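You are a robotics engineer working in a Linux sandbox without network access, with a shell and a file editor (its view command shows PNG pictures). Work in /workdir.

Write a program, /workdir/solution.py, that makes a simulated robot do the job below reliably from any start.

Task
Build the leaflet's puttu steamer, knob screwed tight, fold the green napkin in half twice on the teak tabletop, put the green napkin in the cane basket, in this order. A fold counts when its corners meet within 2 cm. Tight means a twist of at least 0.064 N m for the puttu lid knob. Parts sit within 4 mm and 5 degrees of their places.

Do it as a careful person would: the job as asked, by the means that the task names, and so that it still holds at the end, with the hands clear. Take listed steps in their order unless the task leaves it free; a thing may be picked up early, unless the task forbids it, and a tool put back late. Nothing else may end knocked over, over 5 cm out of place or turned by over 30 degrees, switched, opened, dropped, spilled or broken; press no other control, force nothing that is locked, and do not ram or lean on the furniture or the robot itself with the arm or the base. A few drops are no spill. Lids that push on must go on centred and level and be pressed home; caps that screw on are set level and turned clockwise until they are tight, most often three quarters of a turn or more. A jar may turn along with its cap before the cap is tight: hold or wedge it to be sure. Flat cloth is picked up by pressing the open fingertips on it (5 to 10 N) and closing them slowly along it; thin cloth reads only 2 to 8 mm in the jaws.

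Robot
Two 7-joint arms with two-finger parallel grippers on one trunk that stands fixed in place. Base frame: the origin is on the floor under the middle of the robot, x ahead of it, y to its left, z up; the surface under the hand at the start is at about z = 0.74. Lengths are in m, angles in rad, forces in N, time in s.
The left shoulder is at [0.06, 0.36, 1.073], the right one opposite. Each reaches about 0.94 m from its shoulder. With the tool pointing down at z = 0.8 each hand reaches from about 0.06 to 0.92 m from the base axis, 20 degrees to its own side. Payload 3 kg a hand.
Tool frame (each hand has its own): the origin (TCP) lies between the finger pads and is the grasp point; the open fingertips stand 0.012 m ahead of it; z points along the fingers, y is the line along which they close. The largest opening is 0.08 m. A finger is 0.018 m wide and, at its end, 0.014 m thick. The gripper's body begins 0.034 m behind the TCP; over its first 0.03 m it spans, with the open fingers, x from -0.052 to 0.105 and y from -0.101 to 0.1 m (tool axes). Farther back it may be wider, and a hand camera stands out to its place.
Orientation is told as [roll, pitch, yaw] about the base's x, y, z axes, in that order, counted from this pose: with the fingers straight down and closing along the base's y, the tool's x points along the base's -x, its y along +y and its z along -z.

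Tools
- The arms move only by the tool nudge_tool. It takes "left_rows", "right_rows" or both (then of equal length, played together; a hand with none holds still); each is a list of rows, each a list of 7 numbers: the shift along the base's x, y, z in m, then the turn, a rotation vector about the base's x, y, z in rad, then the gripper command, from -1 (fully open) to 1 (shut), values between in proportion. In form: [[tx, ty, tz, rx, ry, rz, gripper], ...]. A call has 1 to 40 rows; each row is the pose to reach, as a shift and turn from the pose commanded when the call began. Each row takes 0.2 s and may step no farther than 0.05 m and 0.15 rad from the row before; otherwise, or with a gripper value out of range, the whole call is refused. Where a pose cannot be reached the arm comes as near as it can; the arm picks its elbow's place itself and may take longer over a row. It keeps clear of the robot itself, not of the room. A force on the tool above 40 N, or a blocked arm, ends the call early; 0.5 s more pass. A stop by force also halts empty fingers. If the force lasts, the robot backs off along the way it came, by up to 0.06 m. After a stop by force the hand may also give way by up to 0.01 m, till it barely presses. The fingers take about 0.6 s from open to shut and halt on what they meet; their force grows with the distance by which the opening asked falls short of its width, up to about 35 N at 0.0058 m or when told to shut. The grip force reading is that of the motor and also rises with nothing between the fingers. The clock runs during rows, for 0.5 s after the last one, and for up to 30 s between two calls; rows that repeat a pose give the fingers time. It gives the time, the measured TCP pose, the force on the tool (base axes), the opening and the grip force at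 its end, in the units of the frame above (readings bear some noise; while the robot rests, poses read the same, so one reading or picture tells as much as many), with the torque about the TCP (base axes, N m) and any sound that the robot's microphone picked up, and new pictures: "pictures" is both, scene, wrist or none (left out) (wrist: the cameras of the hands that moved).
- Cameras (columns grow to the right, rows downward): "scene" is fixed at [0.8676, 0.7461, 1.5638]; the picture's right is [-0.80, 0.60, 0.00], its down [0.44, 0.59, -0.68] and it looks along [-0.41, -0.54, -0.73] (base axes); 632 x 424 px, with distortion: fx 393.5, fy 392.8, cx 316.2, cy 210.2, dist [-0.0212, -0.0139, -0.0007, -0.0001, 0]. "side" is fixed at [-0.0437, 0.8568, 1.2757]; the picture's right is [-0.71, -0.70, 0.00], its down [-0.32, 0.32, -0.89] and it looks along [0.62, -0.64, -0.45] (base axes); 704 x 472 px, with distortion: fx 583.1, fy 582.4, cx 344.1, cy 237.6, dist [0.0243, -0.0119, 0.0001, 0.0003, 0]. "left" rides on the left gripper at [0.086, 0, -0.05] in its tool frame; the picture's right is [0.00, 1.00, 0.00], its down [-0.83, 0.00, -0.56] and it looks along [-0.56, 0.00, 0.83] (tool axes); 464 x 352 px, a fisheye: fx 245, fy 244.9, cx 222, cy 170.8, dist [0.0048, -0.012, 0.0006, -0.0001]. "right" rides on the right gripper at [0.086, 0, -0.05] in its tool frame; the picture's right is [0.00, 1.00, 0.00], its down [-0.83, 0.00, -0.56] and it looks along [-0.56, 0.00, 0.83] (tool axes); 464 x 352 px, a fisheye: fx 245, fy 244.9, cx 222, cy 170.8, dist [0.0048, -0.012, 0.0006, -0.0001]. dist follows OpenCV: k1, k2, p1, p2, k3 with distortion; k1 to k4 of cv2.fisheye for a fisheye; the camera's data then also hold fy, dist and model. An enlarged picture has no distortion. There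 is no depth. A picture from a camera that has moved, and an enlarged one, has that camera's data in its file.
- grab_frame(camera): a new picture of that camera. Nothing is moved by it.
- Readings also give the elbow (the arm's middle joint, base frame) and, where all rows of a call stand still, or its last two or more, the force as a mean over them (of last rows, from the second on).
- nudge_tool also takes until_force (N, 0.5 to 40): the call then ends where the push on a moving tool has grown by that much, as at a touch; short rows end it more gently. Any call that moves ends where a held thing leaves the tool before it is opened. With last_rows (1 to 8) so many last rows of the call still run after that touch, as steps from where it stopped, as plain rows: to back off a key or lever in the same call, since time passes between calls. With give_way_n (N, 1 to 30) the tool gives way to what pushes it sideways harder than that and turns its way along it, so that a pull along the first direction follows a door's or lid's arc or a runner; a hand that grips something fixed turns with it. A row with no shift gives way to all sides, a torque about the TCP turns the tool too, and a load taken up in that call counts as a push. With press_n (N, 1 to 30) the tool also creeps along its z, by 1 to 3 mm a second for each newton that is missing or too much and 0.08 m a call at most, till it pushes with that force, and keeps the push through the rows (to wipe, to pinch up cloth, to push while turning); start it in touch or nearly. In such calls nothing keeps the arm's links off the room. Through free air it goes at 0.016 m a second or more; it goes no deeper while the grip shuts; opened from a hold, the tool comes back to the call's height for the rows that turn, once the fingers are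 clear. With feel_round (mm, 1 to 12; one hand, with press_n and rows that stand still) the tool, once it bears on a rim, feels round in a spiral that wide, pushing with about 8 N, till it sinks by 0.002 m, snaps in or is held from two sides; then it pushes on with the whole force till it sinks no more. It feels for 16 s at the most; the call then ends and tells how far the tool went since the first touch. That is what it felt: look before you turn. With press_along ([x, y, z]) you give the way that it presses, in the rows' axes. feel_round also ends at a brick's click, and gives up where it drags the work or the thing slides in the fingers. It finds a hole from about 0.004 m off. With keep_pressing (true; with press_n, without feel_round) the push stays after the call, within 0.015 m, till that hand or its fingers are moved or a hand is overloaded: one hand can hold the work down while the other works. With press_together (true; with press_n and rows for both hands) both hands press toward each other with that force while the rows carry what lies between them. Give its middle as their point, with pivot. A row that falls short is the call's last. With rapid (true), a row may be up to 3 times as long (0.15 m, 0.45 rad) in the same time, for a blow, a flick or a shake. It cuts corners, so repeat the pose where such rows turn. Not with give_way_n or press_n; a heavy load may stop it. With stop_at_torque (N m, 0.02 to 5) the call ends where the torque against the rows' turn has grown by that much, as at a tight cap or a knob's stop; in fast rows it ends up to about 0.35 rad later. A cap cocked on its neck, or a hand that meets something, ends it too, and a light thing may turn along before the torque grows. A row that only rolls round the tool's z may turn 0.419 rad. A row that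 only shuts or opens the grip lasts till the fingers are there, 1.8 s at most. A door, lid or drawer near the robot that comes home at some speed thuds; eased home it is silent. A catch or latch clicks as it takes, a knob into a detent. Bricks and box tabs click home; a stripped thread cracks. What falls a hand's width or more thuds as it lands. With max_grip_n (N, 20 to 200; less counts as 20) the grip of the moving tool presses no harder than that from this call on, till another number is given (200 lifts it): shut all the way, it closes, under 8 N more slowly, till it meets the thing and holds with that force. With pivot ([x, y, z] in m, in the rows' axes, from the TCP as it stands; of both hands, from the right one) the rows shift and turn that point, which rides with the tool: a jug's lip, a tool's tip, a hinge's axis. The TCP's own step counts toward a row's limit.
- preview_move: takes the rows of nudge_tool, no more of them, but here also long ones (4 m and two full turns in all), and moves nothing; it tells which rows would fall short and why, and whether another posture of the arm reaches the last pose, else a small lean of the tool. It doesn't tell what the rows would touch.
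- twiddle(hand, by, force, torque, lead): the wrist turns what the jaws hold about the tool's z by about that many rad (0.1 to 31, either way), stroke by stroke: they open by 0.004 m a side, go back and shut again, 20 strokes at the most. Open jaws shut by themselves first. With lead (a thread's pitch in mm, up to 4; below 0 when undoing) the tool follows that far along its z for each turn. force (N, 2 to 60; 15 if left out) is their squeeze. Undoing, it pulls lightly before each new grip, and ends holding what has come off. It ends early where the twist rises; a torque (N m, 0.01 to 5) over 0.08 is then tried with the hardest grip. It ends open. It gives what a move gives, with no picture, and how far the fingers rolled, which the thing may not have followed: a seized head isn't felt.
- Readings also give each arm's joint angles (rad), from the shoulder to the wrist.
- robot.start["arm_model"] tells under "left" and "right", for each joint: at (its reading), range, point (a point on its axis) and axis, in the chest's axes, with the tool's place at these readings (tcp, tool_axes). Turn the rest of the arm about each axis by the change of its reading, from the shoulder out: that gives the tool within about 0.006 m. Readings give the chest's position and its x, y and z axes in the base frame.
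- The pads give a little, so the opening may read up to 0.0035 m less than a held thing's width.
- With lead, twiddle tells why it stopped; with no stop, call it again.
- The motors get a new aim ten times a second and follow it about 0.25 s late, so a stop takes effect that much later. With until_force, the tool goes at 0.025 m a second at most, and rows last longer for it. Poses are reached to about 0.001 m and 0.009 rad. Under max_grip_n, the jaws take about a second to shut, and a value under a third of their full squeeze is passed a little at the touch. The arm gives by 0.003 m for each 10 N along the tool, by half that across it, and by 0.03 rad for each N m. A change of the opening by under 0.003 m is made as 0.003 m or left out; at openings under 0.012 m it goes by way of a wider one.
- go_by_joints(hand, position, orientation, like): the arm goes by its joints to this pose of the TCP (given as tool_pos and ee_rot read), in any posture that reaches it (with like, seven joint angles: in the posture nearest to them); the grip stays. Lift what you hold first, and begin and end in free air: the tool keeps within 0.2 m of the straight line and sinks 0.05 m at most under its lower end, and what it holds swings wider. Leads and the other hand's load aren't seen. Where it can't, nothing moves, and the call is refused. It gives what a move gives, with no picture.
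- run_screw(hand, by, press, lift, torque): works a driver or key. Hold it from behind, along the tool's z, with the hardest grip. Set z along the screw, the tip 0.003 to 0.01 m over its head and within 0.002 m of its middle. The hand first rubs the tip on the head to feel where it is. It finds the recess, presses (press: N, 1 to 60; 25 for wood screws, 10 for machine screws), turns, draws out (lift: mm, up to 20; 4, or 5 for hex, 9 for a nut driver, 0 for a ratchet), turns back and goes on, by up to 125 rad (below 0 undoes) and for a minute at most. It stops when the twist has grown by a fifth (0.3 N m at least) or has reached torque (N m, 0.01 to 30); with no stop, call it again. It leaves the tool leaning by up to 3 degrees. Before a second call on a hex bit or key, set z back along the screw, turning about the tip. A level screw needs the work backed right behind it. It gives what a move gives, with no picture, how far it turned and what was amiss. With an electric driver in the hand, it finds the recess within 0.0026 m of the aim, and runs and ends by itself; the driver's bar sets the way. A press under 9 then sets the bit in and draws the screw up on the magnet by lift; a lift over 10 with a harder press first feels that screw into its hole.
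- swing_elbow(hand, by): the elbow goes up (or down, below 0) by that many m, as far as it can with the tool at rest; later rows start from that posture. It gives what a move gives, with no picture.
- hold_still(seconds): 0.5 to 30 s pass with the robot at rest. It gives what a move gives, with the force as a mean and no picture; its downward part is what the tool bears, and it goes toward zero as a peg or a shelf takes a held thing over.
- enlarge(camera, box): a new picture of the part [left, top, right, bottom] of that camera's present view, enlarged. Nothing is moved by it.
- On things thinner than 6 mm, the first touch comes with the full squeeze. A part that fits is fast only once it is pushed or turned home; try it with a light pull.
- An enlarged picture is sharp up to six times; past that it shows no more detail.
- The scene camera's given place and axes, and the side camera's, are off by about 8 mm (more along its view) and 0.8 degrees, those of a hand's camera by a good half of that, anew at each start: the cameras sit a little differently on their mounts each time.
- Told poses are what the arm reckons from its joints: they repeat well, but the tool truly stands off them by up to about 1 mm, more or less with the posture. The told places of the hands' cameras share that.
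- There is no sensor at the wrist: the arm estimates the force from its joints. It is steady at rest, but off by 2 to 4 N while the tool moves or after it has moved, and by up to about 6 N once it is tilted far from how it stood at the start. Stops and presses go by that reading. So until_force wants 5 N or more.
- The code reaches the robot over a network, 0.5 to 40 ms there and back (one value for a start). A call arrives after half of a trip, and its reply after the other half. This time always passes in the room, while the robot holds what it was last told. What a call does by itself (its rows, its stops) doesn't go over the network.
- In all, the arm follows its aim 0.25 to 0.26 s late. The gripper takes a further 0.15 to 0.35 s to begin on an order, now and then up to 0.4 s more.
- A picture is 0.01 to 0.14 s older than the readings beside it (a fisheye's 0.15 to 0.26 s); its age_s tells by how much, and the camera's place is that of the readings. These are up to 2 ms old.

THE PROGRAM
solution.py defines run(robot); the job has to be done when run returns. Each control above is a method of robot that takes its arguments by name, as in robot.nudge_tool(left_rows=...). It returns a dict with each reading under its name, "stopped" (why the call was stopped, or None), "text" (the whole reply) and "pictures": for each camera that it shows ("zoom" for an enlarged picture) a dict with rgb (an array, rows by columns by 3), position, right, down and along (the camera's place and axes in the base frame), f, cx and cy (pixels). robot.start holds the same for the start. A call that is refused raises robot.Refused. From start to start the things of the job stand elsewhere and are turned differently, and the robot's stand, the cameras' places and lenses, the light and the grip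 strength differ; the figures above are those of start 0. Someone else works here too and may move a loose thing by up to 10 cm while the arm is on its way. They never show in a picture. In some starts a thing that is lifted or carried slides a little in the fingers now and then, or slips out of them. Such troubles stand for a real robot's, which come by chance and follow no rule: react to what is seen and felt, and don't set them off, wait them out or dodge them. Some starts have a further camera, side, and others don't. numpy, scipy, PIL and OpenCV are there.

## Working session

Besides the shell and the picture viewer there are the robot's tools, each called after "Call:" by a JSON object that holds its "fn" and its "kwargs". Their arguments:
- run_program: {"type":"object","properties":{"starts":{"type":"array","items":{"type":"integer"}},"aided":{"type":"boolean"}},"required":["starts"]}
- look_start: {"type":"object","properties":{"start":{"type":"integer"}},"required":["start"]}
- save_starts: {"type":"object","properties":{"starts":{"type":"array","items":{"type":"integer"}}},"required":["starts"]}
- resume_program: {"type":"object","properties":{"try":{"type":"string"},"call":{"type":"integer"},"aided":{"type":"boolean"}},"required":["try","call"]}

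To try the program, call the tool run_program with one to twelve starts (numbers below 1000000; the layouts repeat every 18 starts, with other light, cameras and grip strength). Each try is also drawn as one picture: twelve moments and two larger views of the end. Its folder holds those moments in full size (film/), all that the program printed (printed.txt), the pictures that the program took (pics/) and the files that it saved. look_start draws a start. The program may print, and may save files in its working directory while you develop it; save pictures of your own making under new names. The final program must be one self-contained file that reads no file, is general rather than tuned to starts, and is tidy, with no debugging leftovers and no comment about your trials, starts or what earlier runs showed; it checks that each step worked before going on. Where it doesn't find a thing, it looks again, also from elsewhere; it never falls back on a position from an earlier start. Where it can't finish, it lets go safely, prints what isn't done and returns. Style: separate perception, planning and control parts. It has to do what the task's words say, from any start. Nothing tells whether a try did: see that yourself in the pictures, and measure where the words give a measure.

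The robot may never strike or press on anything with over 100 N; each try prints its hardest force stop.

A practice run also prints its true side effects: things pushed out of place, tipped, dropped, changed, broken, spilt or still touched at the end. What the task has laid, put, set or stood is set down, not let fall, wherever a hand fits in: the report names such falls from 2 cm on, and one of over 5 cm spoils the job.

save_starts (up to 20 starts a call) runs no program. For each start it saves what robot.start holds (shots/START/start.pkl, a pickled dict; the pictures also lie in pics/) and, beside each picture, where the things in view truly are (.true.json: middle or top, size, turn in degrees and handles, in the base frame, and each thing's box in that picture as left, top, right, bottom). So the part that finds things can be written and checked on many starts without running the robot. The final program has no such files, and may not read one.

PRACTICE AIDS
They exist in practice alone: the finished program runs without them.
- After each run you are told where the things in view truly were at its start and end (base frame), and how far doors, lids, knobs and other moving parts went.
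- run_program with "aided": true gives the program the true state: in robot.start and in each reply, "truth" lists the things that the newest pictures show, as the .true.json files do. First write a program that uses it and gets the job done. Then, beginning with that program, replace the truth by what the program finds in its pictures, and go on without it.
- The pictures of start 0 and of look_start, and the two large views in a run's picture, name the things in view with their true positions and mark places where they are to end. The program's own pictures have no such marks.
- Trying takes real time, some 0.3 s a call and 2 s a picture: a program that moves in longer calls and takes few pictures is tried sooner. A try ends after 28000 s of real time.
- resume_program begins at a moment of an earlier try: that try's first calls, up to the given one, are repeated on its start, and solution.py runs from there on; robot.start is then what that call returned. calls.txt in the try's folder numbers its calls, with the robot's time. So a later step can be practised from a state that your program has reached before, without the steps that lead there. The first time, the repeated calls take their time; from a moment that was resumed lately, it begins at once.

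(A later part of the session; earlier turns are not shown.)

```bash
cd /workdir; cat src/30_napkin.py src/40_kinematics.py src/42_clearance.py src/60_rig.py
```

```text
# ---------------------------------------------------------------------------
# Perception: the napkin
# ---------------------------------------------------------------------------

NAPKIN_SIDE = 0.36
PLAID_PERIOD, PLAID_STRIPE, PLAID_MARGINS = 0.05, 0.011, (0.025, 0.035)


@dataclass(frozen=True)
class Tip:
    """A point of the outline that sticks out, the two edges that leave it, and how much it looks like a corner."""
    p: np.ndarray
    edges: np.ndarray
    likeness: float

    @property
    def inward(self):
        return unit(self.edges.sum(axis=0))


class Napkin:
    """The napkin as it lies."""

    def __init__(self, plan):
        self.plan = plan
        green = plan.morph(plan.seen & (plan.redness < -0.3), cv2.MORPH_OPEN, 0.003)
        body = largest_patch(plan.morph(green, cv2.MORPH_CLOSE, 0.021))
        pale = plan.seen & (plan.redness < 0.15) & (plan.blueness > -0.55) & plan.morph(body, cv2.MORPH_DILATE, 0.017)
        self.mask = largest_patch(plan.morph(pale | green, cv2.MORPH_OPEN, 0.003) & plan.morph(body, cv2.MORPH_DILATE, 0.017))
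        self.area = self.mask.sum() * plan.step ** 2
        if self.area < 0.004:
            raise StepFailed("the napkin is not in sight")
        self.whole = not (plan.morph(self.mask, cv2.MORPH_DILATE, 0.007) & ~np.pad(plan.seen[1:-1, 1:-1], 1)).any()
        self.stripes = np.clip((plan.redness + 0.55) / 0.4, 0, 1)
        contour = max(cv2.findContours(self.mask.astype(np.uint8), cv2.RETR_EXTERNAL, cv2.CHAIN_APPROX_NONE)[0], key=len)
        self.outline = evenly_spaced(plan.points(contour), 0.002)
        self.middle = plan.points(np.argwhere(self.mask).mean(axis=0)[::-1])[0]

    def tips(self):
        ahead, behind = np.roll(self.outline, -12, axis=0) - self.outline, np.roll(self.outline, 12, axis=0) - self.outline
        sharpness = (unit(ahead) * unit(behind)).sum(axis=1)
        convex = self.plan.at(self.mask, self.outline + (ahead + behind) / 4)
        peaks = convex & (sharpness > -0.8) & (sharpness == ndimage.maximum_filter1d(sharpness * convex - ~convex, 17, mode="wrap"))
        return [self.tip_at(i) for i in np.flatnonzero(peaks)]

    def tip_at(self, index):
        point = self.outline[index]
        runs = [np.take(self.outline, index + side * np.arange(3, 22), axis=0, mode="wrap") for side in (1, -1)]
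        edges = np.array([unit(run[-8:].mean(axis=0) - run[:8].mean(axis=0)) for run in runs])
        return Tip(point, edges, self.corner_likeness(point, edges))

    def corner_likeness(self, point, edges):
        """How well the plaid at a tip matches that of a corner which lies flat (1 at best)."""
        u, v = np.meshgrid(*[np.arange(0.003, 0.056, 0.002)] * 2)
        patch = point + u[..., None] * edges[0] + v[..., None] * edges[1]
        stripes, inside = self.plan.at(self.stripes, patch), self.plan.at(self.mask, patch)
        best = 0.0
        for first, second in itertools.product(np.arange(0.019, 0.038, 0.003), repeat=2):
            pattern = np.maximum(np.abs(u - first) < PLAID_STRIPE / 2, np.abs(v - second) < PLAID_STRIPE / 2)
            best = max(best, np.corrcoef(pattern.ravel(), (stripes * inside).ravel() + 1e-9 * u.ravel())[0, 1])
        return best * inside.mean() * np.clip(2 - 2 * abs(edges[0] @ edges[1]) / 0.8, 0, 1)


def evenly_spaced(loop, spacing):
    loop = ndimage.gaussian_filter1d(loop, 1.0, axis=0, mode="wrap")
    loop = np.r_[loop, loop[:1]]
    along = np.r_[0, np.cumsum(norm(np.diff(loop, axis=0)))]
    return np.stack([np.interp(np.arange(0, along[-1], spacing), along, values) for values in loop.T], axis=1)


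# ---------------------------------------------------------------------------
# Planning: reach
# ---------------------------------------------------------------------------

class ArmModel:
    """Forward and inverse kinematics of one arm, for many poses at once."""

    def __init__(self, model, chest):
        self.reference = np.array(model["at"])
        self.low, self.high = np.array(model["range"]).T
        self.points = chest @ np.array(model["point"])
        self.axes = unit(np.array(model["axis"]) @ chest.R.T)
        self.tool = chest @ Pose(np.array(model["tcp"]), Rotation.from_matrix(np.array(model["tool_axes"]).T).as_matrix())
        self.shoulder = self.points[0]
        self.handed = np.sign(self.axes[0, 2])

    def azimuth(self, point):
        return heading(point - self.shoulder)

    def forward(self, joints):
        """Tool places, tool axes, and the joints' points and axes for rows of joint angles."""
        count = len(joints)
        R, p = np.tile(np.eye(3), (count, 1, 1)), np.zeros((count, 3))
        points, axes = np.empty((count, 7, 3)), np.empty((count, 7, 3))
        for j in range(7):
            points[:, j], axes[:, j] = R @ self.points[j] + p, R @ self.axes[j]
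            R = R @ turn(np.outer(joints[:, j] - self.reference[j], self.axes[j]))
            p = points[:, j] - R @ self.points[j]
        return R @ self.tool.p + p, R @ self.tool.R, points, axes

    def solve(self, poses):
        """Elbow-up joint angles for the poses, and how far each keeps from the joints' ends (rad)."""
        goal_p, goal_R = np.array([q.p for q in poses]), np.array([q.R for q in poses])
        wrist = goal_p - 0.2 * goal_R[:, :, 2] - self.shoulder
        azimuth = np.arctan2(wrist[:, 1], wrist[:, 0])
        upright = np.array([turn_onto(R[:, 2], -UP) @ R for R in goal_R])
        yaw = np.arctan2(-upright[:, 1, 0], -upright[:, 0, 0])
        middle = (self.low + self.high) / 2
        joints = np.tile(vec(0, 0.4, 0, 2.0, 0, 0.75, 0), (len(poses), 1))
        joints[:, 0] = self.handed * azimuth
        joints[:, 6] = middle[6] + wrap(self.handed * (azimuth - yaw) - middle[6])
        for step in range(30):
            p, R, points, axes = self.forward(joints)
            error = np.c_[goal_p - p, 0.3 * turn_vector(goal_R @ R.transpose(0, 2, 1))]
            J = np.concatenate([np.cross(axes, p[:, None] - points), 0.3 * axes], axis=2)
            J[:, 2] *= 0.0 if step < 22 else 0.5
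            change = (J @ np.linalg.solve(J.transpose(0, 2, 1) @ J + 3e-4 * np.eye(6), error[..., None]))[..., 0]
            change *= np.minimum(1.0, 0.4 / np.maximum(np.abs(change).max(axis=1), 1e-9))[:, None]
            joints = np.clip(joints + change, self.low, self.high)
        room = np.minimum(joints - self.low, self.high - joints)
        room[:, 3] = np.minimum(self.high[3] - joints[:, 3], (joints[:, 3] - 0.55) / 2)
        return joints, np.where(norm(error) < 0.002, room.min(axis=1), -norm(error))

    def margin(self, poses):
        return self.solve(poses)[1]


# ---------------------------------------------------------------------------
# Planning: room for the hand and the arm
# ---------------------------------------------------------------------------

def hand_boxes(opening):
    """The gripper as boxes (low corner, high corner) in the tool frame; the four of the fingers come first."""
    half = opening / 2
    boxes = []
    for side in (-1, 1):
        boxes.append([(-0.009, side * half, -0.008), (0.009, side * (half + 0.014), FINGERTIP)])
        boxes.append([(-0.011, side * half, -0.034), (0.011, side * (half + 0.027), -0.008)])
    boxes += [[(-0.03, -0.102, -0.11), (0.03, 0.102, -0.034)], [(-0.053, -0.04, -0.11), (0.107, 0.04, -0.034)],
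              [(-0.06, -0.06, -0.25), (0.06, 0.06, -0.11)]]
    return np.sort(np.array(boxes), axis=1)


def hand_clearance(poses, boxes, points, most=0.03):
    """For each pose, the least distance from the boxes to the points."""
    room = np.full(len(poses), most)
    middles, halves = boxes.mean(axis=1).astype(np.float32), (np.diff(boxes, axis=1)[:, 0] / 2).astype(np.float32)
    for i, pose in enumerate(poses):
        local = ((points - pose.p) @ pose.R).astype(np.float32)
        local = local[((local > boxes[:, 0].min(axis=0) - most) & (local < boxes[:, 1].max(axis=0) + most)).all(axis=1)]
        if len(local):
            outside = np.abs(local[:, None] - middles) - halves
            room[i] = min(most, (norm(np.maximum(outside, 0)) + np.minimum(outside.max(axis=2), 0)).min())
    return room


def arm_balls(arm, joints):
    """The arm from the elbow to the fingers as balls: centres for each row of joint angles, and radii."""
    p, R, points, axes = arm.forward(joints)
    elbow, wrist, side = points[:, 3], points[:, 4], axes[:, 5]
    balls = [(wrist + share * (elbow - wrist), 0.075) for share in (0.25, 0.5, 0.75, 1.0)]
    balls += [(wrist + way * side, 0.062) for way in (-0.05, 0.05)]
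    balls += [(p + R @ vec(*place), radius) for *place, radius in (
        (0, 0, -0.24, 0.055), (0, 0, -0.18, 0.055), (0, 0.035, -0.125, 0.05), (0, -0.035, -0.125, 0.05),
        (0, 0, -0.07, 0.038), (0, 0.07, -0.07, 0.038), (0, -0.07, -0.07, 0.038), (0.086, 0, -0.055, 0.026),
        (0, 0.03, -0.012, 0.022), (0, -0.03, -0.012, 0.022))]
    return np.stack([centre for centre, _ in balls], axis=1), np.array([radius for _, radius in balls])


def gap_between(first, second):
    """The least gap between two sets of balls, row by row."""
    (a, a_radii), (b, b_radii) = first, second
    return (norm(a[:, :, None] - b[:, None]) - a_radii[:, None] - b_radii).min(axis=(1, 2))


CAMERA_MOUNT = vec(0.086, 0.0, -0.05)
CAMERA_SLANT = np.radians(34.2)


def viewpoint(point, distance, yaw, elevation, above_axis=0.2):
    """The tool pose from which the hand camera sees the point a little above its axis, clear of the fingers."""
    R = turn(UP * yaw) @ turn(vec(0, elevation - np.pi / 2 + CAMERA_SLANT - above_axis, 0)) @ FINGERS_DOWN
    sight = vec(-np.sin(CAMERA_SLANT - above_axis), 0, np.cos(CAMERA_SLANT - above_axis))
    return Pose(point - R @ (distance * sight + CAMERA_MOUNT), R)


# ---------------------------------------------------------------------------
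# Control: the robot's calls
# ---------------------------------------------------------------------------

ROW_TIME = 0.2
MAX_ROWS = 40


class Rig:
    """The robot with its latest readings, moved by absolute poses."""

    def __init__(self, robot):
        self.robot = robot
        self.readings = dict(robot.start)
        chest = Pose(np.array(self.readings["chest position"]), np.array(self.readings["chest axes"]).T)
        self.arms = {hand: ArmModel(robot.start["arm_model"][hand], chest) for hand in HANDS}
        self.opening = {hand: FULL_OPENING if self.width(hand) > 0.02 else 0.0 for hand in HANDS}

    def call(self, control, **arguments):
        try:
            reply = getattr(self.robot, control)(**arguments)
        except self.robot.Refused as refusal:
            raise StepFailed(f"{control} was refused: {refusal}") from refusal
        self.readings.update(reply)
        return reply

    def pose(self, hand):
        axes = Rotation.from_euler("xyz", self.readings[hand + "_ee_rot"]).as_matrix() @ FINGERS_DOWN
        return Pose(np.array(self.readings[hand + "_tool_pos"]), axes)

    def joints(self, hand):
        return np.array(self.readings[hand + "_joint angles"])

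    def width(self, hand):
        return self.readings[hand + "_grip_width"]

    def force(self, hand):
        return np.array(self.readings[hand + "_wrist_force"])

    def wait(self, seconds):
        self.call("hold_still", seconds=seconds)

    def play(self, steps, **options):
        """Play {hand: [(pose, opening), ...]}; gives the reply of the last call that was made."""
        total, done = len(next(iter(steps.values()))), 0
        while True:
            rows = {}
            for hand, row_goals in steps.items():
                start = self.pose(hand)
                rows[hand] = np.array([np.r_[pose.p - start.p, turn_vector(pose.R @ start.R.T), 1 - 2 * opening / FULL_OPENING]
                                       for pose, opening in row_goals[done:done + MAX_ROWS]])
            turned = np.max([norm(r[:, 3:6]) for r in rows.values()], axis=0)
            count = int(np.argmax(turned > 2.8)) or len(turned)
            done += count
            reply = self.call("nudge_tool", **{hand + "_rows": r[:count].tolist() for hand, r in rows.items()}, **options)
            for hand, row_goals in steps.items():
                self.opening[hand] = row_goals[done - 1][1]
            if done == total or reply["stopped"] or "out of reach" in reply["text"]:
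                return reply

    def follow(self, paths, speed=0.2, spin=0.6, rest=0, **options):
        """Take the hands through their waypoints {hand: [pose, ...]} together."""
        steps = {hand: [] for hand in paths}
        legs = {hand: list(itertools.pairwise([self.pose(hand), *path])) for hand, path in paths.items()}
        for leg in zip(*legs.values()):
            seconds = max(max(norm(b.p - a.p) / speed, norm(turn_vector(b.R @ a.R.T)) / spin) for a, b in leg)
            count = max(1, int(np.ceil(seconds / ROW_TIME - 0.1)))
            for hand, (a, b) in zip(paths, leg):
                steps[hand] += [(a.blend(b, (i + 1) / count), self.opening[hand]) for i in range(count)]
        return self.play({hand: rows + rows[-1:] * rest for hand, rows in steps.items()}, **options)

    def glide(self, paths, within=0.003, **options):
        """As follow, but the hands have to arrive; a small miss is corrected."""
        for _ in range(3):
            reply = self.follow(paths, **options)
            paths = {hand: path[-1:] for hand, path in paths.items()}
            miss = max(max(norm(self.pose(hand).p - goal.p), 0.06 * norm(turn_vector(self.pose(hand).R @ goal.R.T)))
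                       for hand, (goal,) in paths.items())
            if reply["stopped"] or miss < within or "out of reach" in reply["text"]:
                break
        if reply["stopped"] or miss > 0.006:
            raise StepFailed(f"a hand did not get to its place ({reply['stopped'] or 'out of reach'})")

    def move(self, hand, *path, **options):
        return self.glide({hand: path}, **options)

    def swing(self, hand, pose):
        """Go to a pose in free air, by the joints where the arm has to change its posture."""
        joints, margin = (x[0] for x in self.arms[hand].solve([pose]))
        if margin < 0:
            raise StepFailed(f"the {hand} hand cannot reach {np.round(pose.p, 2)}")
        angles = Rotation.from_matrix(pose.R @ FINGERS_DOWN).as_euler("xyz")
        self.call("go_by_joints", hand=hand, position=pose.p.tolist(), orientation=angles.tolist(), like=joints.tolist())

    def jaws(self, openings, seconds=0.6, **options):
        """Bring the fingers of {hand: opening} there, evenly over the given time."""
        count = max(1, round(seconds / ROW_TIME))
        steps = {}
        for hand, goal in openings.items():
            ramp = np.linspace(min(self.width(hand), FULL_OPENING), goal, count + 1)[1:].clip(0, FULL_OPENING)
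            steps[hand] = [(self.pose(hand), opening) for opening in [*ramp, goal]]
        return self.play(steps, **options)
```

```bash
cd /workdir; cat dev/exp.sh dev/dbg.py dev/lib.py dev/t_room.py dev/tile.py; ls tmp runs
```

```text
#!/bin/bash
# solution.py = all sources + debug helpers + experiment from stdin
cd /workdir; cat src/*.py dev/dbg.py - > solution.py; python3 -m py_compile solution.py
import builtins, pickle, time, json
np.set_printoptions(precision=4,suppress=True,linewidth=170)
_log=open('log.txt','w'); T0=time.time()
def log(*a): builtins.print(*a,file=_log,flush=True)
TRUTH={}
_call=Rig.call
def _note(r):
    for t in r.get('truth') or []: TRUTH[t['name']+('T' if 'top' in t else '')]=t
def call(s,control,**k):
    r=_call(s,control,**k); _note(r); s.ncall=getattr(s,'ncall',0)+1
    odd=[l for l in r['text'].split('\n') if not l.startswith(('time','left_','right_','chest','left joints allow','right joints allow','taken','stops so far')) and 'cx and cy' not in l]
    if odd: log('  #%d t=%s'%(s.ncall,s.readings['time']),control,' | '.join(odd))
    return r
Rig.call=call
def state(g,h,tag=''):
    r=g.readings; log(tag,h,'#%d'%g.ncall,'t',r['time'],'real %.0f'%(time.time()-T0),'p',g.pose(h).p,'rot',r[h+'_ee_rot'],'F',g.force(h),'T',r[h+'_wrist_torque'],'w',g.width(h),'gf',r[h+'_grasp_force'],'q',g.joints(h))
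def snap(g,name,cam,box=None):
    r=g.call('grab_frame',camera=cam) if box is None else g.call('enlarge',camera=cam,box=[int(x) for x in box])
    p=dict(r['pictures'][cam if box is None else 'zoom'])
    if cam in HANDS: p['tool']=(g.pose(cam).p,g.pose(cam).R)
    p['truth']=r.get('truth')
    cv2.imwrite(name+'.png',p['rgb'][:,:,::-1]); pickle.dump(p,open(name+'.pkl','wb'))
    return p
def _project(c,P):
    A=np.array([c['right'],c['down'],c['along']]); q=(np.array(P)-c['position'])@A.T
    x,y=q[:,0]/q[:,2],q[:,1]/q[:,2]
    if c.get('model')=='fisheye':
        r=np.hypot(x,y)+1e-12; t=np.arctan(r); x,y=x*t/r,y*t/r
    return np.stack([c['cx']+c['f']*x,c['cy']+c['f']*y],1)
_cams={}
def zoom_at(g,name,cam,P,rad):
    if cam in HANDS:
        T=g.pose(cam); R=T.R; c=dict(position=T@[.086,0,-.05],right=R@[0,1,0],down=R@[-.827,0,-.562],along=R@[-.562,0,.827],f=245.,cx=222.,cy=170.8,model='fisheye'); W,H=464,352
    else:
        if cam not in _cams: _cams[cam]=g.robot.start['pictures'].get(cam) or g.call('grab_frame',camera=cam)['pictures'][cam]
        c=_cams[cam]; H,W=c['rgb'].shape[:2]
    u=_project(c,np.array([P]))[0]; k=c['f']*rad/norm(np.array(P)-c['position'])
    return snap(g,name,cam,[max(0,u[0]-k),max(0,u[1]-k),min(W,u[0]+k),min(H,u[1]+k)])
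def view_pose(P,dist,yaw,elev):
    R=turn(UP*yaw)@turn([0,elev-np.radians(55.8),0])@FINGERS_DOWN
    return Pose(np.array(P)-dist*(R@[-.562,0,.827])-R@[.086,0,-.05],R)
def pinch(g,h,P,R,w=.035):
    g.opening[h]=w
    g.move(h,Pose(at_height(P,.84),R)); g.move(h,Pose(at_height(P,.758),R),speed=.12)
    g.follow({h:[Pose(at_height(P,.745),R)]},until_force=5)
    g.jaws({h:0.},1.4,press_n=7); state(g,h,'pinch')
def nap(g,tag):
    N=TRUTH['green napkin']; log(tag,N['own_corners'],N['lies_open'],'top',N['top_z']); return np.array(N['own_corners'])
def guarded(f):
    def run(robot):
        import traceback
        g=Rig(robot); g.ncall=0; _note(robot.start)
        try: f(g)
        except Exception: log(traceback.format_exc())
        log('end real %.0f'%(time.time()-T0))
    return run
def lane(g):
    B=np.array(TRUTH['cane basketT']['top']); pot=np.array(TRUTH['puttu pot']['centre'])
    return TRUTH['teak tabletopT']['top'][0]-.39,(B[1]+.125+pot[1]-.06)/2
def side_R(az,dip=0.): return turn(UP*az)@turn([0,-(np.pi/2-dip),0])@FINGERS_DOWN
def pinch2(g,poses,w=.05,press=7,secs=1.4):
    for h in poses: g.opening[h]=w
    g.glide({h:[Pose(at_height(q.p,.84),q.R)] for h,q in poses.items()})
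    g.glide({h:[Pose(at_height(q.p,.757),q.R)] for h,q in poses.items()},speed=.12)
    g.jaws({h:w for h in poses},.8,press_n=press)
    if g.jaws({h:0. for h in poses},secs,press_n=press)['stopped']: g.jaws({h:0. for h in poses},.6,press_n=press)
    for h in poses: state(g,h,'pinch')
def stretch(g,limit,tension=5):
    a,b=g.pose('left'),g.pose('right'); d=unit(level(a.p-b.p)); f0=None
    while norm(g.pose('left').p-g.pose('right').p)<limit:
        g.glide({'left':[g.pose('left').shifted(d*.005)],'right':[g.pose('right').shifted(-d*.005)]},rest=1)
        f=(g.force('right')-g.force('left'))@d/2
        if f0 is None: f0=f
        log('sep %.3f f %.1f'%(norm(g.pose('left').p-g.pose('right').p),f))
        if f-f0>tension: break
    return norm(g.pose('left').p-g.pose('right').p)
PARK={'left':Pose(vec(.4,.55,1.1),pointing_down(0)),'right':Pose(vec(.4,-.35,1.1),pointing_down(0))}
def top(g,name,P,rad=.23):
    g.swing('left',PARK['left']); g.swing('right',view_pose(at_height(P,.74),.45,.6,1.45)); zoom_at(g,name,'right',at_height(P,.74),rad); return nap(g,name)
def best_view(g,h,P,dist,elev):
    A=g.arms[h]; az=A.azimuth(P)
    c=[view_pose(P,dist,az+A.handed*y,elev) for y in np.arange(-1,3.3,.4)]; m=A.margin(c)
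    return c[int(np.argmax(np.minimum(m,.3)-.01*np.arange(len(c))))]
def top(g,name,P,rad=.23,h='left'):
    P=at_height(P,.74); g.swing(other(h),PARK[other(h)]); g.swing(h,best_view(g,h,P,.42,1.4)); zoom_at(g,name,h,P,rad); return nap(g,name)
NAMES={POT:'puttu pot',NOZZLE:'steam nozzle',CUP:'puttu cup',SIEVE:'sieve disc',LID:'puttu cup lid',KNOB:'puttu lid knob'}
def tpose(S):
    t=TRUTH[NAMES[S]]; R=turn(UP*np.radians(t['yaw'])); c=np.array(t['centre'])
    return Pose(c-R@[.0245 if S is CUP else 0,0,S.height/2],R)
def tlog(tag,*Ss):
    for S in Ss:
        t=TRUTH[NAMES[S]]; log(' ',tag,S.name,'foot',tpose(S).p,'yaw',t['yaw'],'tilt',t['tilt'],{k:v for k,v in t.items() if k not in('name','centre','size','yaw','tilt','box','foot_top_z')})
def which():
    import glob
    return (round(TRUTH['puttu pot']['centre'][0],3),round(TRUTH['puttu pot']['centre'][1],3))
HOLD={'left':pointing_down(-np.pi/2),'right':pointing_down(np.pi/2)}
def pair(mid,s,ang=0.):
    T=turn(UP*ang); return {h:Pose(np.array(mid)+T@vec(0,k*s/2,0),T@HOLD[h]) for h,k in (('left',1),('right',-1))}
def pairpath(g,steps,**k):
    P=[pair(*x) for x in steps]; g.glide({h:[p[h] for p in P] for h in HANDS},**k)
def sep(g): return norm(g.pose('left').p-g.pose('right').p)
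def taut(g,mid,limit):
    P=pair(mid,limit); r=g.follow({h:[P[h]] for h in HANDS},speed=.012,until_force=5); log('taut',sep(g),g.force('left'),g.force('right'),r['stopped']); return sep(g)
def hover2(g,poses,z=.92):
    for h in poses: g.swing(h,Pose(at_height(poses[h].p,z),poses[h].R))
def close(g,name,P,h='left',rad=.06,elev=1.0,dist=.2):
    P=at_height(P,.745); g.swing(h,best_view(g,h,P,dist,elev)); zoom_at(g,name,h,P,rad)
def vsnap(g,name,h,P,rad):
    p=zoom_at(g,name,h,P,rad); p['opening']=g.width(h); pickle.dump(p,open(name+'.pkl','wb')); os.remove(name+'.png'); return View(p,g.pose(h),g.width(h))
import os
def fit_best(g,h,c,bias=0.):
    j,m=g.arms[h].solve(c); i=int(np.argmax(np.minimum(m,.2)-10*(m<.02)-.02*np.abs(j-g.joints(h)).max(1)+bias)); return c[i]
def draw_nap(N,marks=()):
    P=N.plan; im=P.rgb[:,:,::-1].astype(np.uint8).copy(); I=lambda p:tuple(np.round(P.cells(np.array(p))).astype(int))
    for t in N.tips:
        if t.likeness>.3: cv2.putText(im,'%.2f'%t.likeness,I(t.p-.025*t.inward-[0,.015,0]),0,.55,(0,255,255),1)
    if 'green napkin' in TRUTH:
      for i,c in enumerate(TRUTH['green napkin']['own_corners']): cv2.circle(im,I(c),4,(0,0,255),-1); cv2.putText(im,'%d:%d'%(i,round(c[2]*1000-741)),I(np.array(c)+[.016,.004,0]),0,.5,(80,80,255),2)
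    for m in marks: cv2.drawMarker(im,I(m),(255,255,0),0,18,2)
    return im
def look_nap(g,name,C):
    C=at_height(C,.742)
    if g.pose('right').p[1]>-.3: g.swing('right',PARK['right'])
    g.swing('left',fit_best(g,'left',[viewpoint(C,.52,y,1.45) for y in np.arange(-3.6,1.3,.3)]))
    v=vsnap(g,name,'left',C,.33); N=Napkin(Plan([v],C-.33,C+.33,.742)); cv2.imwrite(name+'.png',draw_nap(N)); nap(g,name); log('  area %.2f whole %s call %d'%(N.area/.1296,N.whole,g.ncall)); return N
def grip_at(p,closing,flip=0): return Pose(at_height(p,.753),pointing_down(heading(closing)-np.pi/2+flip*np.pi))
def release(g,hands):
    g.jaws({h:.05 for h in hands},1.4,press_n=4); g.glide({h:[g.pose(h).raised(.05),g.pose(h).raised(.16)] for h in hands},speed=.12)
def push_board(g):
    D=TRUTH['yellow prep board']; c=np.array(D['centre']); P=vec(c[0]+.0,c[1]-.15,.7545); R=pointing_down(-np.pi/2); L='left'
    pot=tpose(POT).p; P[0]=pot[0]-.085 if pot[0]-.085>c[0]-.06 else pot[0]+.085
    R=pointing_down(-np.pi/2+np.pi*0,(0,.75)) 
    g.swing(L,Pose(P+vec(0,-.03,.18),R)); g.jaws({L:0},.2); g.move(L,Pose(P+vec(0,-.0,.002),R)); g.move(L,Pose(P+vec(0,.17,.002),R),speed=.1); g.move(L,Pose(P+vec(0,.1,.2),R)); g.jaws({L:.05},.2)
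def cd(tag):
    c=np.array(TRUTH['green napkin']['own_corners']); log(tag,'dist',{f'{i}{j}':round(1000*norm(c[i]-c[j])) for i,j in itertools.combinations(range(4),2)})
    return c
import glob,os,pickle,json,time,sys
exec(''.join(open(f).read() for f in sorted(glob.glob('/workdir/src/*.py'))))
np.set_printoptions(precision=4,suppress=True,linewidth=170)
def start(s): return pickle.load(open(f'/workdir/shots/{s}/start.pkl','rb'))
class FakeRobot:
    Refused=Exception
    def __init__(s,n): s.start=start(n)
def load(f,mount=None):
    p=pickle.load(open(f,'rb')); v=View(p,Pose(*p['tool']),p.get('opening',.08),mount or Mount()); v.truth={t['name']+('T' if 'top' in t else ''):t for t in p.get('truth') or []}; return v
NAMES={POT:'puttu pot',NOZZLE:'steam nozzle',CUP:'puttu cup',SIEVE:'sieve disc',LID:'puttu cup lid',KNOB:'puttu lid knob'}
def middle(part,pose): return pose@vec(.0245*(part is CUP),0,part.height/2)
def draw(v,poses,k=2):
    im=cv2.resize(v.rgb[:,:,::-1],None,fx=k,fy=k,interpolation=cv2.INTER_CUBIC)
    for m,q in poses.items():
        e=Edges(m,q,v,.001)
        for u,a in zip(v.project(q@e.points),e.agreement): cv2.circle(im,tuple(np.round((u+.5)*k-.5).astype(int)),1,(0,int(255*a),int(255*(1-a))),-1)
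    return im
exec(open('/workdir/dev/lib.py').read())
for d in sorted(glob.glob('runs/027_*'))[int(sys.argv[1])::int(sys.argv[2])]:
    t0=time.time(); M=Mount(); o=load(d+'/over.pkl',M); V=[load(d+'/s%d.pkl'%i,M) for i in range(3)]; T=V[-1].truth; M.cast=colour_cast(o)
    R=find_room(o); R.board=fit({BOARD:R.board},[o]+V,(.012,.008,.005,.003,.002,.0015),mount=M)[BOARD]; e1=M.error.copy(); R=replace(find_room(o),board=R.board)
    yaw=lambda q:np.degrees(heading(q.R[:,0])); dy=lambda q,t:(yaw(q)-t['yaw']+45)%90-45
    s='%s front %.0f end %.0f board %s %.1f basket %s %.1f'%(d[-2:],1000*(R.front-T['teak tabletopT']['top'][0]+.39),1000*(R.ends[1]-T['teak tabletopT']['top'][1]-.7775),np.round(1000*(R.board.p-T['yellow prep board']['centre'])[:2]),dy(R.board,T['yellow prep board']),np.round(1000*(R.basket.p-T['cane basketT']['top'])[:2]),dy(R.basket,T['cane basketT']))
    L=T.get('puttu steamer leaflet'); s+=' leaflet '+(str(R.leaflet and np.round(R.leaflet.p,2)) if not L or not R.leaflet else '%s %.1f'%(np.round(1000*(R.leaflet@vec(.0965,0,0)-L['centre'])[:2]),dy(R.leaflet,L)))
    ms={}
    for P in (POT,LID,NOZZLE,CUP,SIEVE,KNOB):
        q,ms[P]=find_part(P,V,R)
        if q: R.parts[P]=q
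    F=fit({BOARD:R.board,**R.parts},V+[o],FINE,mount=M)
    print(s,'\n   mount',np.round(e1*1000,1),np.round(M.error*1000,1),'%.0fs'%(time.time()-t0))
    print('   '+' | '.join('%s %.2f %s t%d/%d'%(P.name,ms[P],np.round(1000*(middle(P,F[P])-T[NAMES[P]]['centre'])).astype(int),np.degrees(angle_between(F[P].axis,UP)),T[NAMES[P]]['tilt']) if P in F else P.name+' NONE' for P in PARTS),flush=True)
    cv2.imwrite('tmp/r%s.png'%d[-2:],np.hstack([draw(v,F)[:760] for v in V]))
#!/usr/bin/env python3
import sys,cv2,numpy as np,os
cols=int(sys.argv[1]); W=int(sys.argv[2]); fs=[f for f in sys.argv[3:] if os.path.exists(f)]
ims=[]; cv2.imwrite('/workdir/tmp/a.png',np.zeros((8,8,3),np.uint8))
if not fs: sys.exit('no files')
for f in fs:
    im=cv2.imread(f); h,w=im.shape[:2]; im=cv2.resize(im,(W,int(h*W/w)),interpolation=cv2.INTER_AREA if W<w else cv2.INTER_CUBIC)
    cv2.putText(im,os.path.basename(f)[:-4],(4,16),0,.5,(255,255,0),1); ims.append(im)
rows=[]
for i in range(0,len(ims),cols):
    r=ims[i:i+cols]; H=max(x.shape[0] for x in r)
    r=[np.pad(x,((0,H-x.shape[0]),(0,0),(0,0))) for x in r]; r+=[np.zeros_like(r[0])]*(cols-len(r)); rows.append(np.hstack(r))
cv2.imwrite('/workdir/tmp/a.png',np.vstack(rows))
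runs:
002_start7
003_start4
004_start4
005_start3
005_start4
005_start9
006_start0
006_start12
006_start15
006_start16
006_start17
006_start4
006_start6
006_start9
007_start5
008_start12
008_start16
008_start17
008_start4
008_start9
009_start12
009_start16
009_start4
009_start9
010_start4
011_start4
012_start0
012_start11
012_start16
012_start5
012_start6
012_start9
013_start0
013_start5
013_start6
013_start9
014_start0
015_start0
016_start4
017_start4
018_start4
019_start4
020_start4
021_start4
022_start0
022_start16
022_start3
022_start4
022_start6
022_start9
023_start16
024_start16
025_start16
026_start16
027_start19
027_start20
027_start21
027_start22
027_start23
027_start26
027_start28
027_start30
027_start31
027_start32
027_start33
027_start35

tmp:
a.png
e.py
e_asm.py
e_fold.py
n_009_start16_l1.png
n_009_start4_l1.png
n_009_start9_l1.png
n_017_start4_t0.png
n_017_start4_t1.png
o0
o1
p0.png
p1.png
p2.png
p3.png
p_scene.png
p_side.png
r19.png
r20.png
r21.png
r22.png
r23.png
r26.png
r28.png
r30.png
r31.png
r32.png
r33.png
r35.png
sheet0.png
sheet1.png
sheet2.png
```

```bash
cd /workdir; cat tmp/e_asm.py; echo -------; cat tmp/e_fold.py; echo ------; cat dev/t_lay.py; echo -----; cat dev/plaid.py
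```

```text
def obst(skip):
    pts=[tpose(S)@S.surface for S in PARTS if S not in skip]
    if 'puttu steamer leaflet' not in TRUTH: return np.concatenate(pts)
    t=TRUTH['puttu steamer leaflet']; R=turn(UP*np.radians(t['yaw']))
    a,b=np.meshgrid(np.arange(-.21,.211,.01),np.arange(-1,1.01,.05))
    pts.append(at_height(t['centre'],.74)+np.c_[a.ravel(),.0965*b.ravel(),.265*(1-abs(b.ravel()))]@R.T)
    return np.concatenate(pts)
def choose(g,cands,w,skip):
    c=hand_clearance(cands,hand_boxes(w),obst(skip)); m=np.minimum(g.arms['left'].margin(cands),g.arms['left'].margin([q.raised(.12) for q in cands]))
    i=int(np.argmax(np.minimum(c,.02)*20+np.minimum(m,.3)+.05*m-10*(m<.02))); log('choose',i,c[i],m[i]); return cands[i]
def pick(g,S,locs,w):
    P=tpose(S); G=choose(g,[P@l for l in locs],w,[S]); g.swing('left',Pose(at_height(G.p,1.0),G.R)); g.jaws({'left':w},.2)
    g.move('left',G.raised(.03)); g.move('left',G,speed=.06); snap(g,S.name+'_pre','left'); g.jaws({'left':0},.8); state(g,'left','grasp '+S.name)
    held=g.pose('left').inverse()@P
    g.move('left',Pose(at_height(G.p,1.02),G.R)); snap(g,S.name+'_held','left'); zoom_at(g,S.name+'_heldz','left',(g.pose('left')@held)@[0,0,S.height/2],S.radius*1.4+.005)
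    tlog('held',S); log('  expected',(g.pose('left')@held).p); return held
def over(g,S,held,P,w,skip):
    G=choose(g,[Pose(P,turn(UP*y))@held.inverse() for y in np.arange(0,6.28,.26)],w,skip); g.swing('left',Pose(at_height(G.p,1.03),G.R)); return G
def axial(h): return [Pose(UP*h,pointing_down(y)) for y in np.arange(0,6.28,.26)]
def look(g,name,P,rad=.09):
    zoom_at(g,name,'right',P,rad)
@guarded
def run(g):
    V={(.541,.308):0,(.574,.43):1,(.529,.281):2,(.572,.367):3,(.536,.422):4,(.469,.363):5}[which()]; log('variant',V)
    L='left'; pot=tpose(POT).p
    c=[view_pose(pot+UP*.14,.33,y,e) for y in (1.,1.2,1.4,1.6) for e in (.1,.2,.3)]; m=g.arms['right'].margin(c); g.swing('right',c[int(np.argmax(np.minimum(m,.2)))]); state(g,'right')
    g.swing(L,Pose(pot+UP*.3,pointing_down(np.pi/2+.9))) if 0 else None; snap(g,'r0','right')
    if V==9:
        g.swing(L,Pose(pot+UP*.3,pointing_down(0))); snap(g,'hand0','right'); zoom_at(g,'hand1','right',pot+UP*.35,.14); state(g,L)
        g.swing(L,Pose(pot+UP*.3,pointing_down(-np.pi/2))); zoom_at(g,'hand2','right',pot+UP*.35,.14); state(g,L)
    held=pick(g,NOZZLE,axial(.040),.04); G=over(g,NOZZLE,held,pot+UP*.098,.04,[NOZZLE])
    g.move(L,G.raised(.02)); look(g,'n_over',pot+UP*.12,.06); g.move(L,G.raised(.005),speed=.05)
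    g.follow({L:[G.raised(-.02)]},until_force=6); state(g,L,'nozzle down'); g.jaws({L:.04}); g.move(L,g.pose(L).raised(.1)); look(g,'n_on',pot+UP*.12,.06); tlog('on',POT,NOZZLE)
    top_=tpose(NOZZLE).p+UP*.044
    if V in(0,3,5): locs=[Pose(vec(.062,0,.051),pointing_down(y)) for y in (0,np.pi)]; w=.035
    elif V in(1,4): locs=[Pose(toward(a)*.0405+UP*.057,pointing_down(a+y)) for a in np.arange(.8,5.5,.26) for y in (np.pi/2,-np.pi/2)]; w=.025
    else: locs=axial(.05); w=.02
    if V==2:
        P=tpose(CUP); G=choose(g,[P@l for l in locs],w,[CUP]); g.swing(L,Pose(at_height(G.p,1.0),G.R)); g.jaws({L:w},.2); g.move(L,G,speed=.1); g.jaws({L:.08},1.4); state(g,L,'inside')
        held=g.pose(L).inverse()@P; g.move(L,Pose(at_height(G.p,1.02),G.R)); snap(g,'cup_held',L); tlog('held',CUP)
    else: held=pick(g,CUP,locs,w)
    G=over(g,CUP,held,top_,w,[CUP]); g.move(L,G.raised(.01)); look(g,'c_over',top_+UP*.01,.06); tlog('over',CUP)
    g.follow({L:[G.raised(-.03)]},until_force=6); state(g,L,'cup touch'); look(g,'c_touch',top_+UP*.01,.06); tlog('touch',CUP,NOZZLE)
    if V not in(0,3,5):
      for n in (10,16,22,30):
        r=g.play({L:[(g.pose(L),g.opening[L])]*5},press_n=n); state(g,L,'press %d'%n); look(g,'c_p%d'%n,top_+UP*.01,.06); tlog('press',CUP)
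        if 'click' in r['text']: break
    g.jaws({L:w}); g.move(L,g.pose(L).raised(.1)); look(g,'c_on',top_+UP*.01,.08); tlog('on',POT,NOZZLE,CUP)
    if V in(0,3,4,5):
        C=tpose(CUP).p; g.jaws({L:0}); g.move(L,Pose(C+UP*.12,g.pose(L).R)); g.move(L,Pose(C+UP*.045,g.pose(L).R),speed=.1)
        g.follow({L:[Pose(C+UP*.0,g.pose(L).R)]},until_force=6); state(g,L,'floor touch')
        for n in (10,16,22,30):
            r=g.play({L:[(g.pose(L),0)]*5},press_n=n); state(g,L,'press %d'%n)
        g.move(L,g.pose(L).raised(.13)); look(g,'c_on2',top_+UP*.01,.08); tlog('on',POT,NOZZLE,CUP)
    C=tpose(CUP).p
    held=pick(g,SIEVE,axial(.028),.03); G=over(g,SIEVE,held,C+UP*.02,.02,[SIEVE]); g.move(L,G.raised(.06)); g.move(L,G.raised(.008),speed=.06)
    g.follow({L:[G.raised(-.02)]},until_force=6); state(g,L,'sieve down'); g.jaws({L:.022}); g.move(L,g.pose(L).raised(.12)); snap(g,'s_on',L); tlog('on',CUP,SIEVE)
    held=pick(g,LID,axial(.0355),.035); G=over(g,LID,held,C+UP*.056,.035,[LID]); g.move(L,G.raised(.015)); 
    g.follow({L:[G.raised(-.02)]},until_force=6); state(g,L,'lid down'); g.jaws({L:.035}); g.move(L,g.pose(L).raised(.1)); look(g,'l_on',C+UP*.06,.06); tlog('on',CUP,LID)
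    D=tpose(LID).p
    held=pick(g,KNOB,axial(.018),.04); G=over(g,KNOB,held,D+UP*.04,.04,[KNOB]); g.move(L,G.raised(.005),within=.0004); look(g,'k_over',D+UP*.045,.03); snap(g,'k_overh',L); tlog('over',KNOB,LID)
    g.follow({L:[G.raised(-.02)]},until_force=6); state(g,L,'knob down'); look(g,'k_touch',D+UP*.045,.03); tlog('touch',KNOB,LID)
    for i in range(4):
        r=g.call('twiddle',hand=L,by=[3,3,6,6][i],force=20,torque=.1,lead=1.0); state(g,L,'twiddle'); look(g,'k_t%d'%i,D+UP*.045,.03); tlog('tw',KNOB,LID,CUP,NOZZLE,POT)
    g.opening[L]=.04; g.move(L,g.pose(L).raised(.1)); look(g,'end',pot+UP*.12,.13)
-------
def approach(g,mid,s,ang):
    hover2(g,pair(mid,.36,np.clip(ang,-.6,.6)),.98); pairpath(g,[(at_height(mid,.95),max(s,.3),ang),(at_height(mid,.9),s,ang)])
def midfold(g,a,b,M,ang2,tag,w=.05,floor=0.,back=.2):
    ang=heading(a-b)-np.pi/2; ang=wrap(ang); mid=at_height((a+b)/2,.76); s=norm(a-b)
    approach(g,mid,s,ang); pinch2(g,pair(mid,s,ang),w)
    pairpath(g,[(mid+UP*.1,s,ang),(mid+UP*.19,s,ang)],speed=.1); g.wait(1)
    zoom_at(g,tag+'h','scene',mid+UP*.1,.2); nap(g,'hang'); cd('hang')
    d=toward(ang2); S=at_height(M,.95+floor*6)-d*back
    pairpath(g,[((mid+UP*.19)*(1-t)+t*S,s,ang+(ang2-ang)*t) for t in (.25,.5,.75,1)],speed=.12); g.wait(.6)
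    pairpath(g,[(at_height(M+d*x,z+floor),s,ang2) for x,z in [(-.19,.92),(-.14,.89),(-.05,.80),(-.02,.765),(0,.759)]],speed=.1)
    zoom_at(g,tag+'l','scene',at_height(M,.75)-d*.08,.2); nap(g,'laid'); cd('laid')
    g.jaws({h:.03 for h in HANDS},.6); pairpath(g,[(at_height(M+d*.02*(floor==0),.762+floor),s,ang2),(at_height(M+d*.02,.9),s,ang2),(at_height(M+d*.03,.98),.36,ang2)],speed=.1)
def rect(N):
    c,(w,h),a=cv2.minAreaRect((N.outline[:,:2]*1000).astype(np.float32)); u=toward(np.radians(a))
    if w<h: u=np.cross(UP,u); w,h=h,w
    u*=np.sign(u[0]); log('rect',c,w,h,u); return vec(*c,0)/1000,u,w/1000,h/1000
def survey(g):
    out=[]
    hover2(g,pair(vec(.5,.08,.9),.4,0),.98)
    for x,y in ((.35,.08),(.5,.08),(.62,.08),(.5,-.25)):
      for ang in (-1.57,-1.2,-.8,-.5,-.25,0,.25,.5,.8,1.2,1.57):
        Ps=[pair(vec(x,y,.95),.4,ang/2)]+[pair(vec(x,y,.9),s,ang) for s in np.arange(.38,.08,-.02)]
        rows={h+'_rows':[np.r_[P[h].p-g.pose(h).p,turn_vector(P[h].R@g.pose(h).R.T),0].tolist() for P in Ps] for h in HANDS}
        try: out.append((x,y,ang,g.robot.preview_move(**rows)['text']))
        except g.robot.Refused as e: out.append((x,y,ang,str(e)))
    pickle.dump(out,open('prev.pkl','wb'))
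@guarded
def run(g):
    a,b=vec(.545,.228,0),vec(.537,-.073,0)
    midfold(g,a,b,vec(.52,0,0),-1.25,'b0'); N=look_nap(g,'b1',[.48,.08]); c=cd('fold1')
    m,u,w,h=rect(N); m=(c[0]+c[1]+c[2]+c[3])/4+0*m; n=np.cross(UP,u)
    midfold(g,m-n*.018,m-n*.152,vec(.56,.08,0),0,'b1'); N=look_nap(g,'b2',[.48,.08]); c=cd('fold2')
    x=N.outline[:,0].max()-.022; y0,y1=np.percentile(N.outline[:,1],[5,95])
    B=np.array(TRUTH['cane basketT']['top'])
    midfold(g,vec(x,y1-.017,0),vec(x,y0+.017,0),vec(B[0]+.075,B[1],0),0,'b2',floor=.006); N=look_nap(g,'b3',B+[0,.1,0]); c=cd('basket')
    survey(g)
------
exec(open('/workdir/dev/lib.py').read())
def truth(s):
    T={}
    for f in glob.glob(f'/workdir/shots/{s}/**/*.true.json',recursive=True):
        d=json.load(open(f))
        for t in (d if isinstance(d,list) else d.get('things',d.get('truth'))): T[t['name']+('T' if 'top' in t else '')]=t
    return T
if __name__=='__main__':
  for s in range(18):
    T=truth(s); X0=T['teak tabletopT']['top'][0]-.39; o='%2d X0 %.3f tab y %.2f'%(s,X0,T['teak tabletopT']['top'][1])
    for n,k in (('cane basketT','top'),('yellow prep board','centre'),('puttu steamer leaflet','centre')):
        t=T.get(n); o+=' | '+('%s dx %.3f y %.3f yaw %4.0f'%(n.split()[-1][:6],t[k][0]-X0,t[k][1],(t['yaw']+45)%90-45) if t else '-')
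    print(o)
  print(T['puttu steamer leaflet'] if 'puttu steamer leaflet' in T else '', truth(16)['yellow prep board'])
  g=Rig(FakeRobot(16))
  HOLD={'left':pointing_down(-np.pi/2),'right':pointing_down(np.pi/2)}
  def pair(mid,s,ang=0.):
    T=turn(UP*ang); return {h:Pose(np.array(mid)+T@vec(0,k*s/2,0),T@HOLD[h]) for h,k in (('left',1),('right',-1))}
  for name,m,s,a in [('blocked',(.483,.075,.95),.32,1.57),('ok',(.516,-.01,.76),.303,1.5),('ok',(.516,-.01,1.06),.288,1.5),('ok',(.505,.06,.76),.132,.35),('ok',(.505,.06,.95),.132,.35),('ok',(.37,.08,.95),.132,0),('ok',(.457,.19,.95),.3,-1.25),('ok',(.52,0,.76),.3,-1.25),('ok',(.51,.215,.76),.285,-1.55),('ok',(.51,.215,1.06),.27,-1.55),('ok',(.58,-.266,.76),.145,0)]:
    P=pair(m,s,a); B=[arm_balls(g.arms[h],g.arms[h].solve([P[h]])[0]) for h in HANDS]
    D=norm(B[0][0][0][:,None]-B[1][0][0][None])-B[0][1][:,None]-B[1][1]
    print(name,m,s,a,gap_between(*B),np.unravel_index(D.argmin(),D.shape),[g.arms[h].margin([P[h]]) for h in HANDS])
-----
from lib import *
p=pickle.load(open('/workdir/runs/017_start4/t1.pkl','rb')); v=View(p)
x,y=np.meshgrid(np.arange(.23,.66,.0005),np.arange(-.15,.27,.0005),indexing='ij')
im=v.sample(v.rgb,v.project(np.stack([x,y,0*x+.741],-1)))
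cv2.imwrite('/workdir/tmp/p0.png',im[:,:,::-1])
f=im.astype(float); w=f[...,0]/(f[...,1]+1)
from scipy.signal import find_peaks
for name,l,o in (('x',w[:,560:580].mean(1),.23),('x2',w[:,360:380].mean(1),.23),('y',w[330:340].mean(0),-.15),('y2',w[520:530].mean(0),-.15)):
    s=l>.72; e=np.nonzero(np.diff(s))[0]; s2=np.nonzero(np.diff(l>1.25))[0]; print(name,o+e*.0005,o+s2*.0005)
```

```bash
cd /workdir; ls shots | head -30; ls shots/0 shots/0/pics; python3 dev/tile.py 3 640 runs/027_start19/over.png runs/027_start26/over.png runs/027_start30/over.png runs/027_start21/s0.png runs/027_start26/s0.png runs/027_start33/s0.png; ls runs/027_start19 runs/022_start16
```

```text
0
1
10
11
12
13
14
15
16
17
2
3
4
5
6
7
8
9
shots/0:
pics
start.pkl

shots/0/pics:
000_left.json
000_left.png
000_left.true.json
000_right.json
000_right.png
000_right.true.json
000_scene.json
000_scene.png
000_scene.true.json
000_side.json
000_side.png
000_side.true.json
runs/022_start16:
a0.pkl
a0.png
a0h.pkl
a0h.png
a1.pkl
a1.png
a1h.pkl
a1h.png
a2.pkl
a2.png
a2h.pkl
a2h.png
a3.pkl
a3.png
a3h.pkl
a3h.png
a4.pkl
a4.png
a4h.pkl
a4h.png
a5.pkl
a5.png
calls.txt
film
film.png
log.txt
pics
printed.txt
solution.py

runs/027_start19:
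calls.txt
film
film.png
log.txt
over.pkl
over.png
overz.pkl
overz.png
pics
printed.txt
s0.pkl
s0.png
s1.pkl
s1.png
s2.pkl
s2.png
solution.py
```

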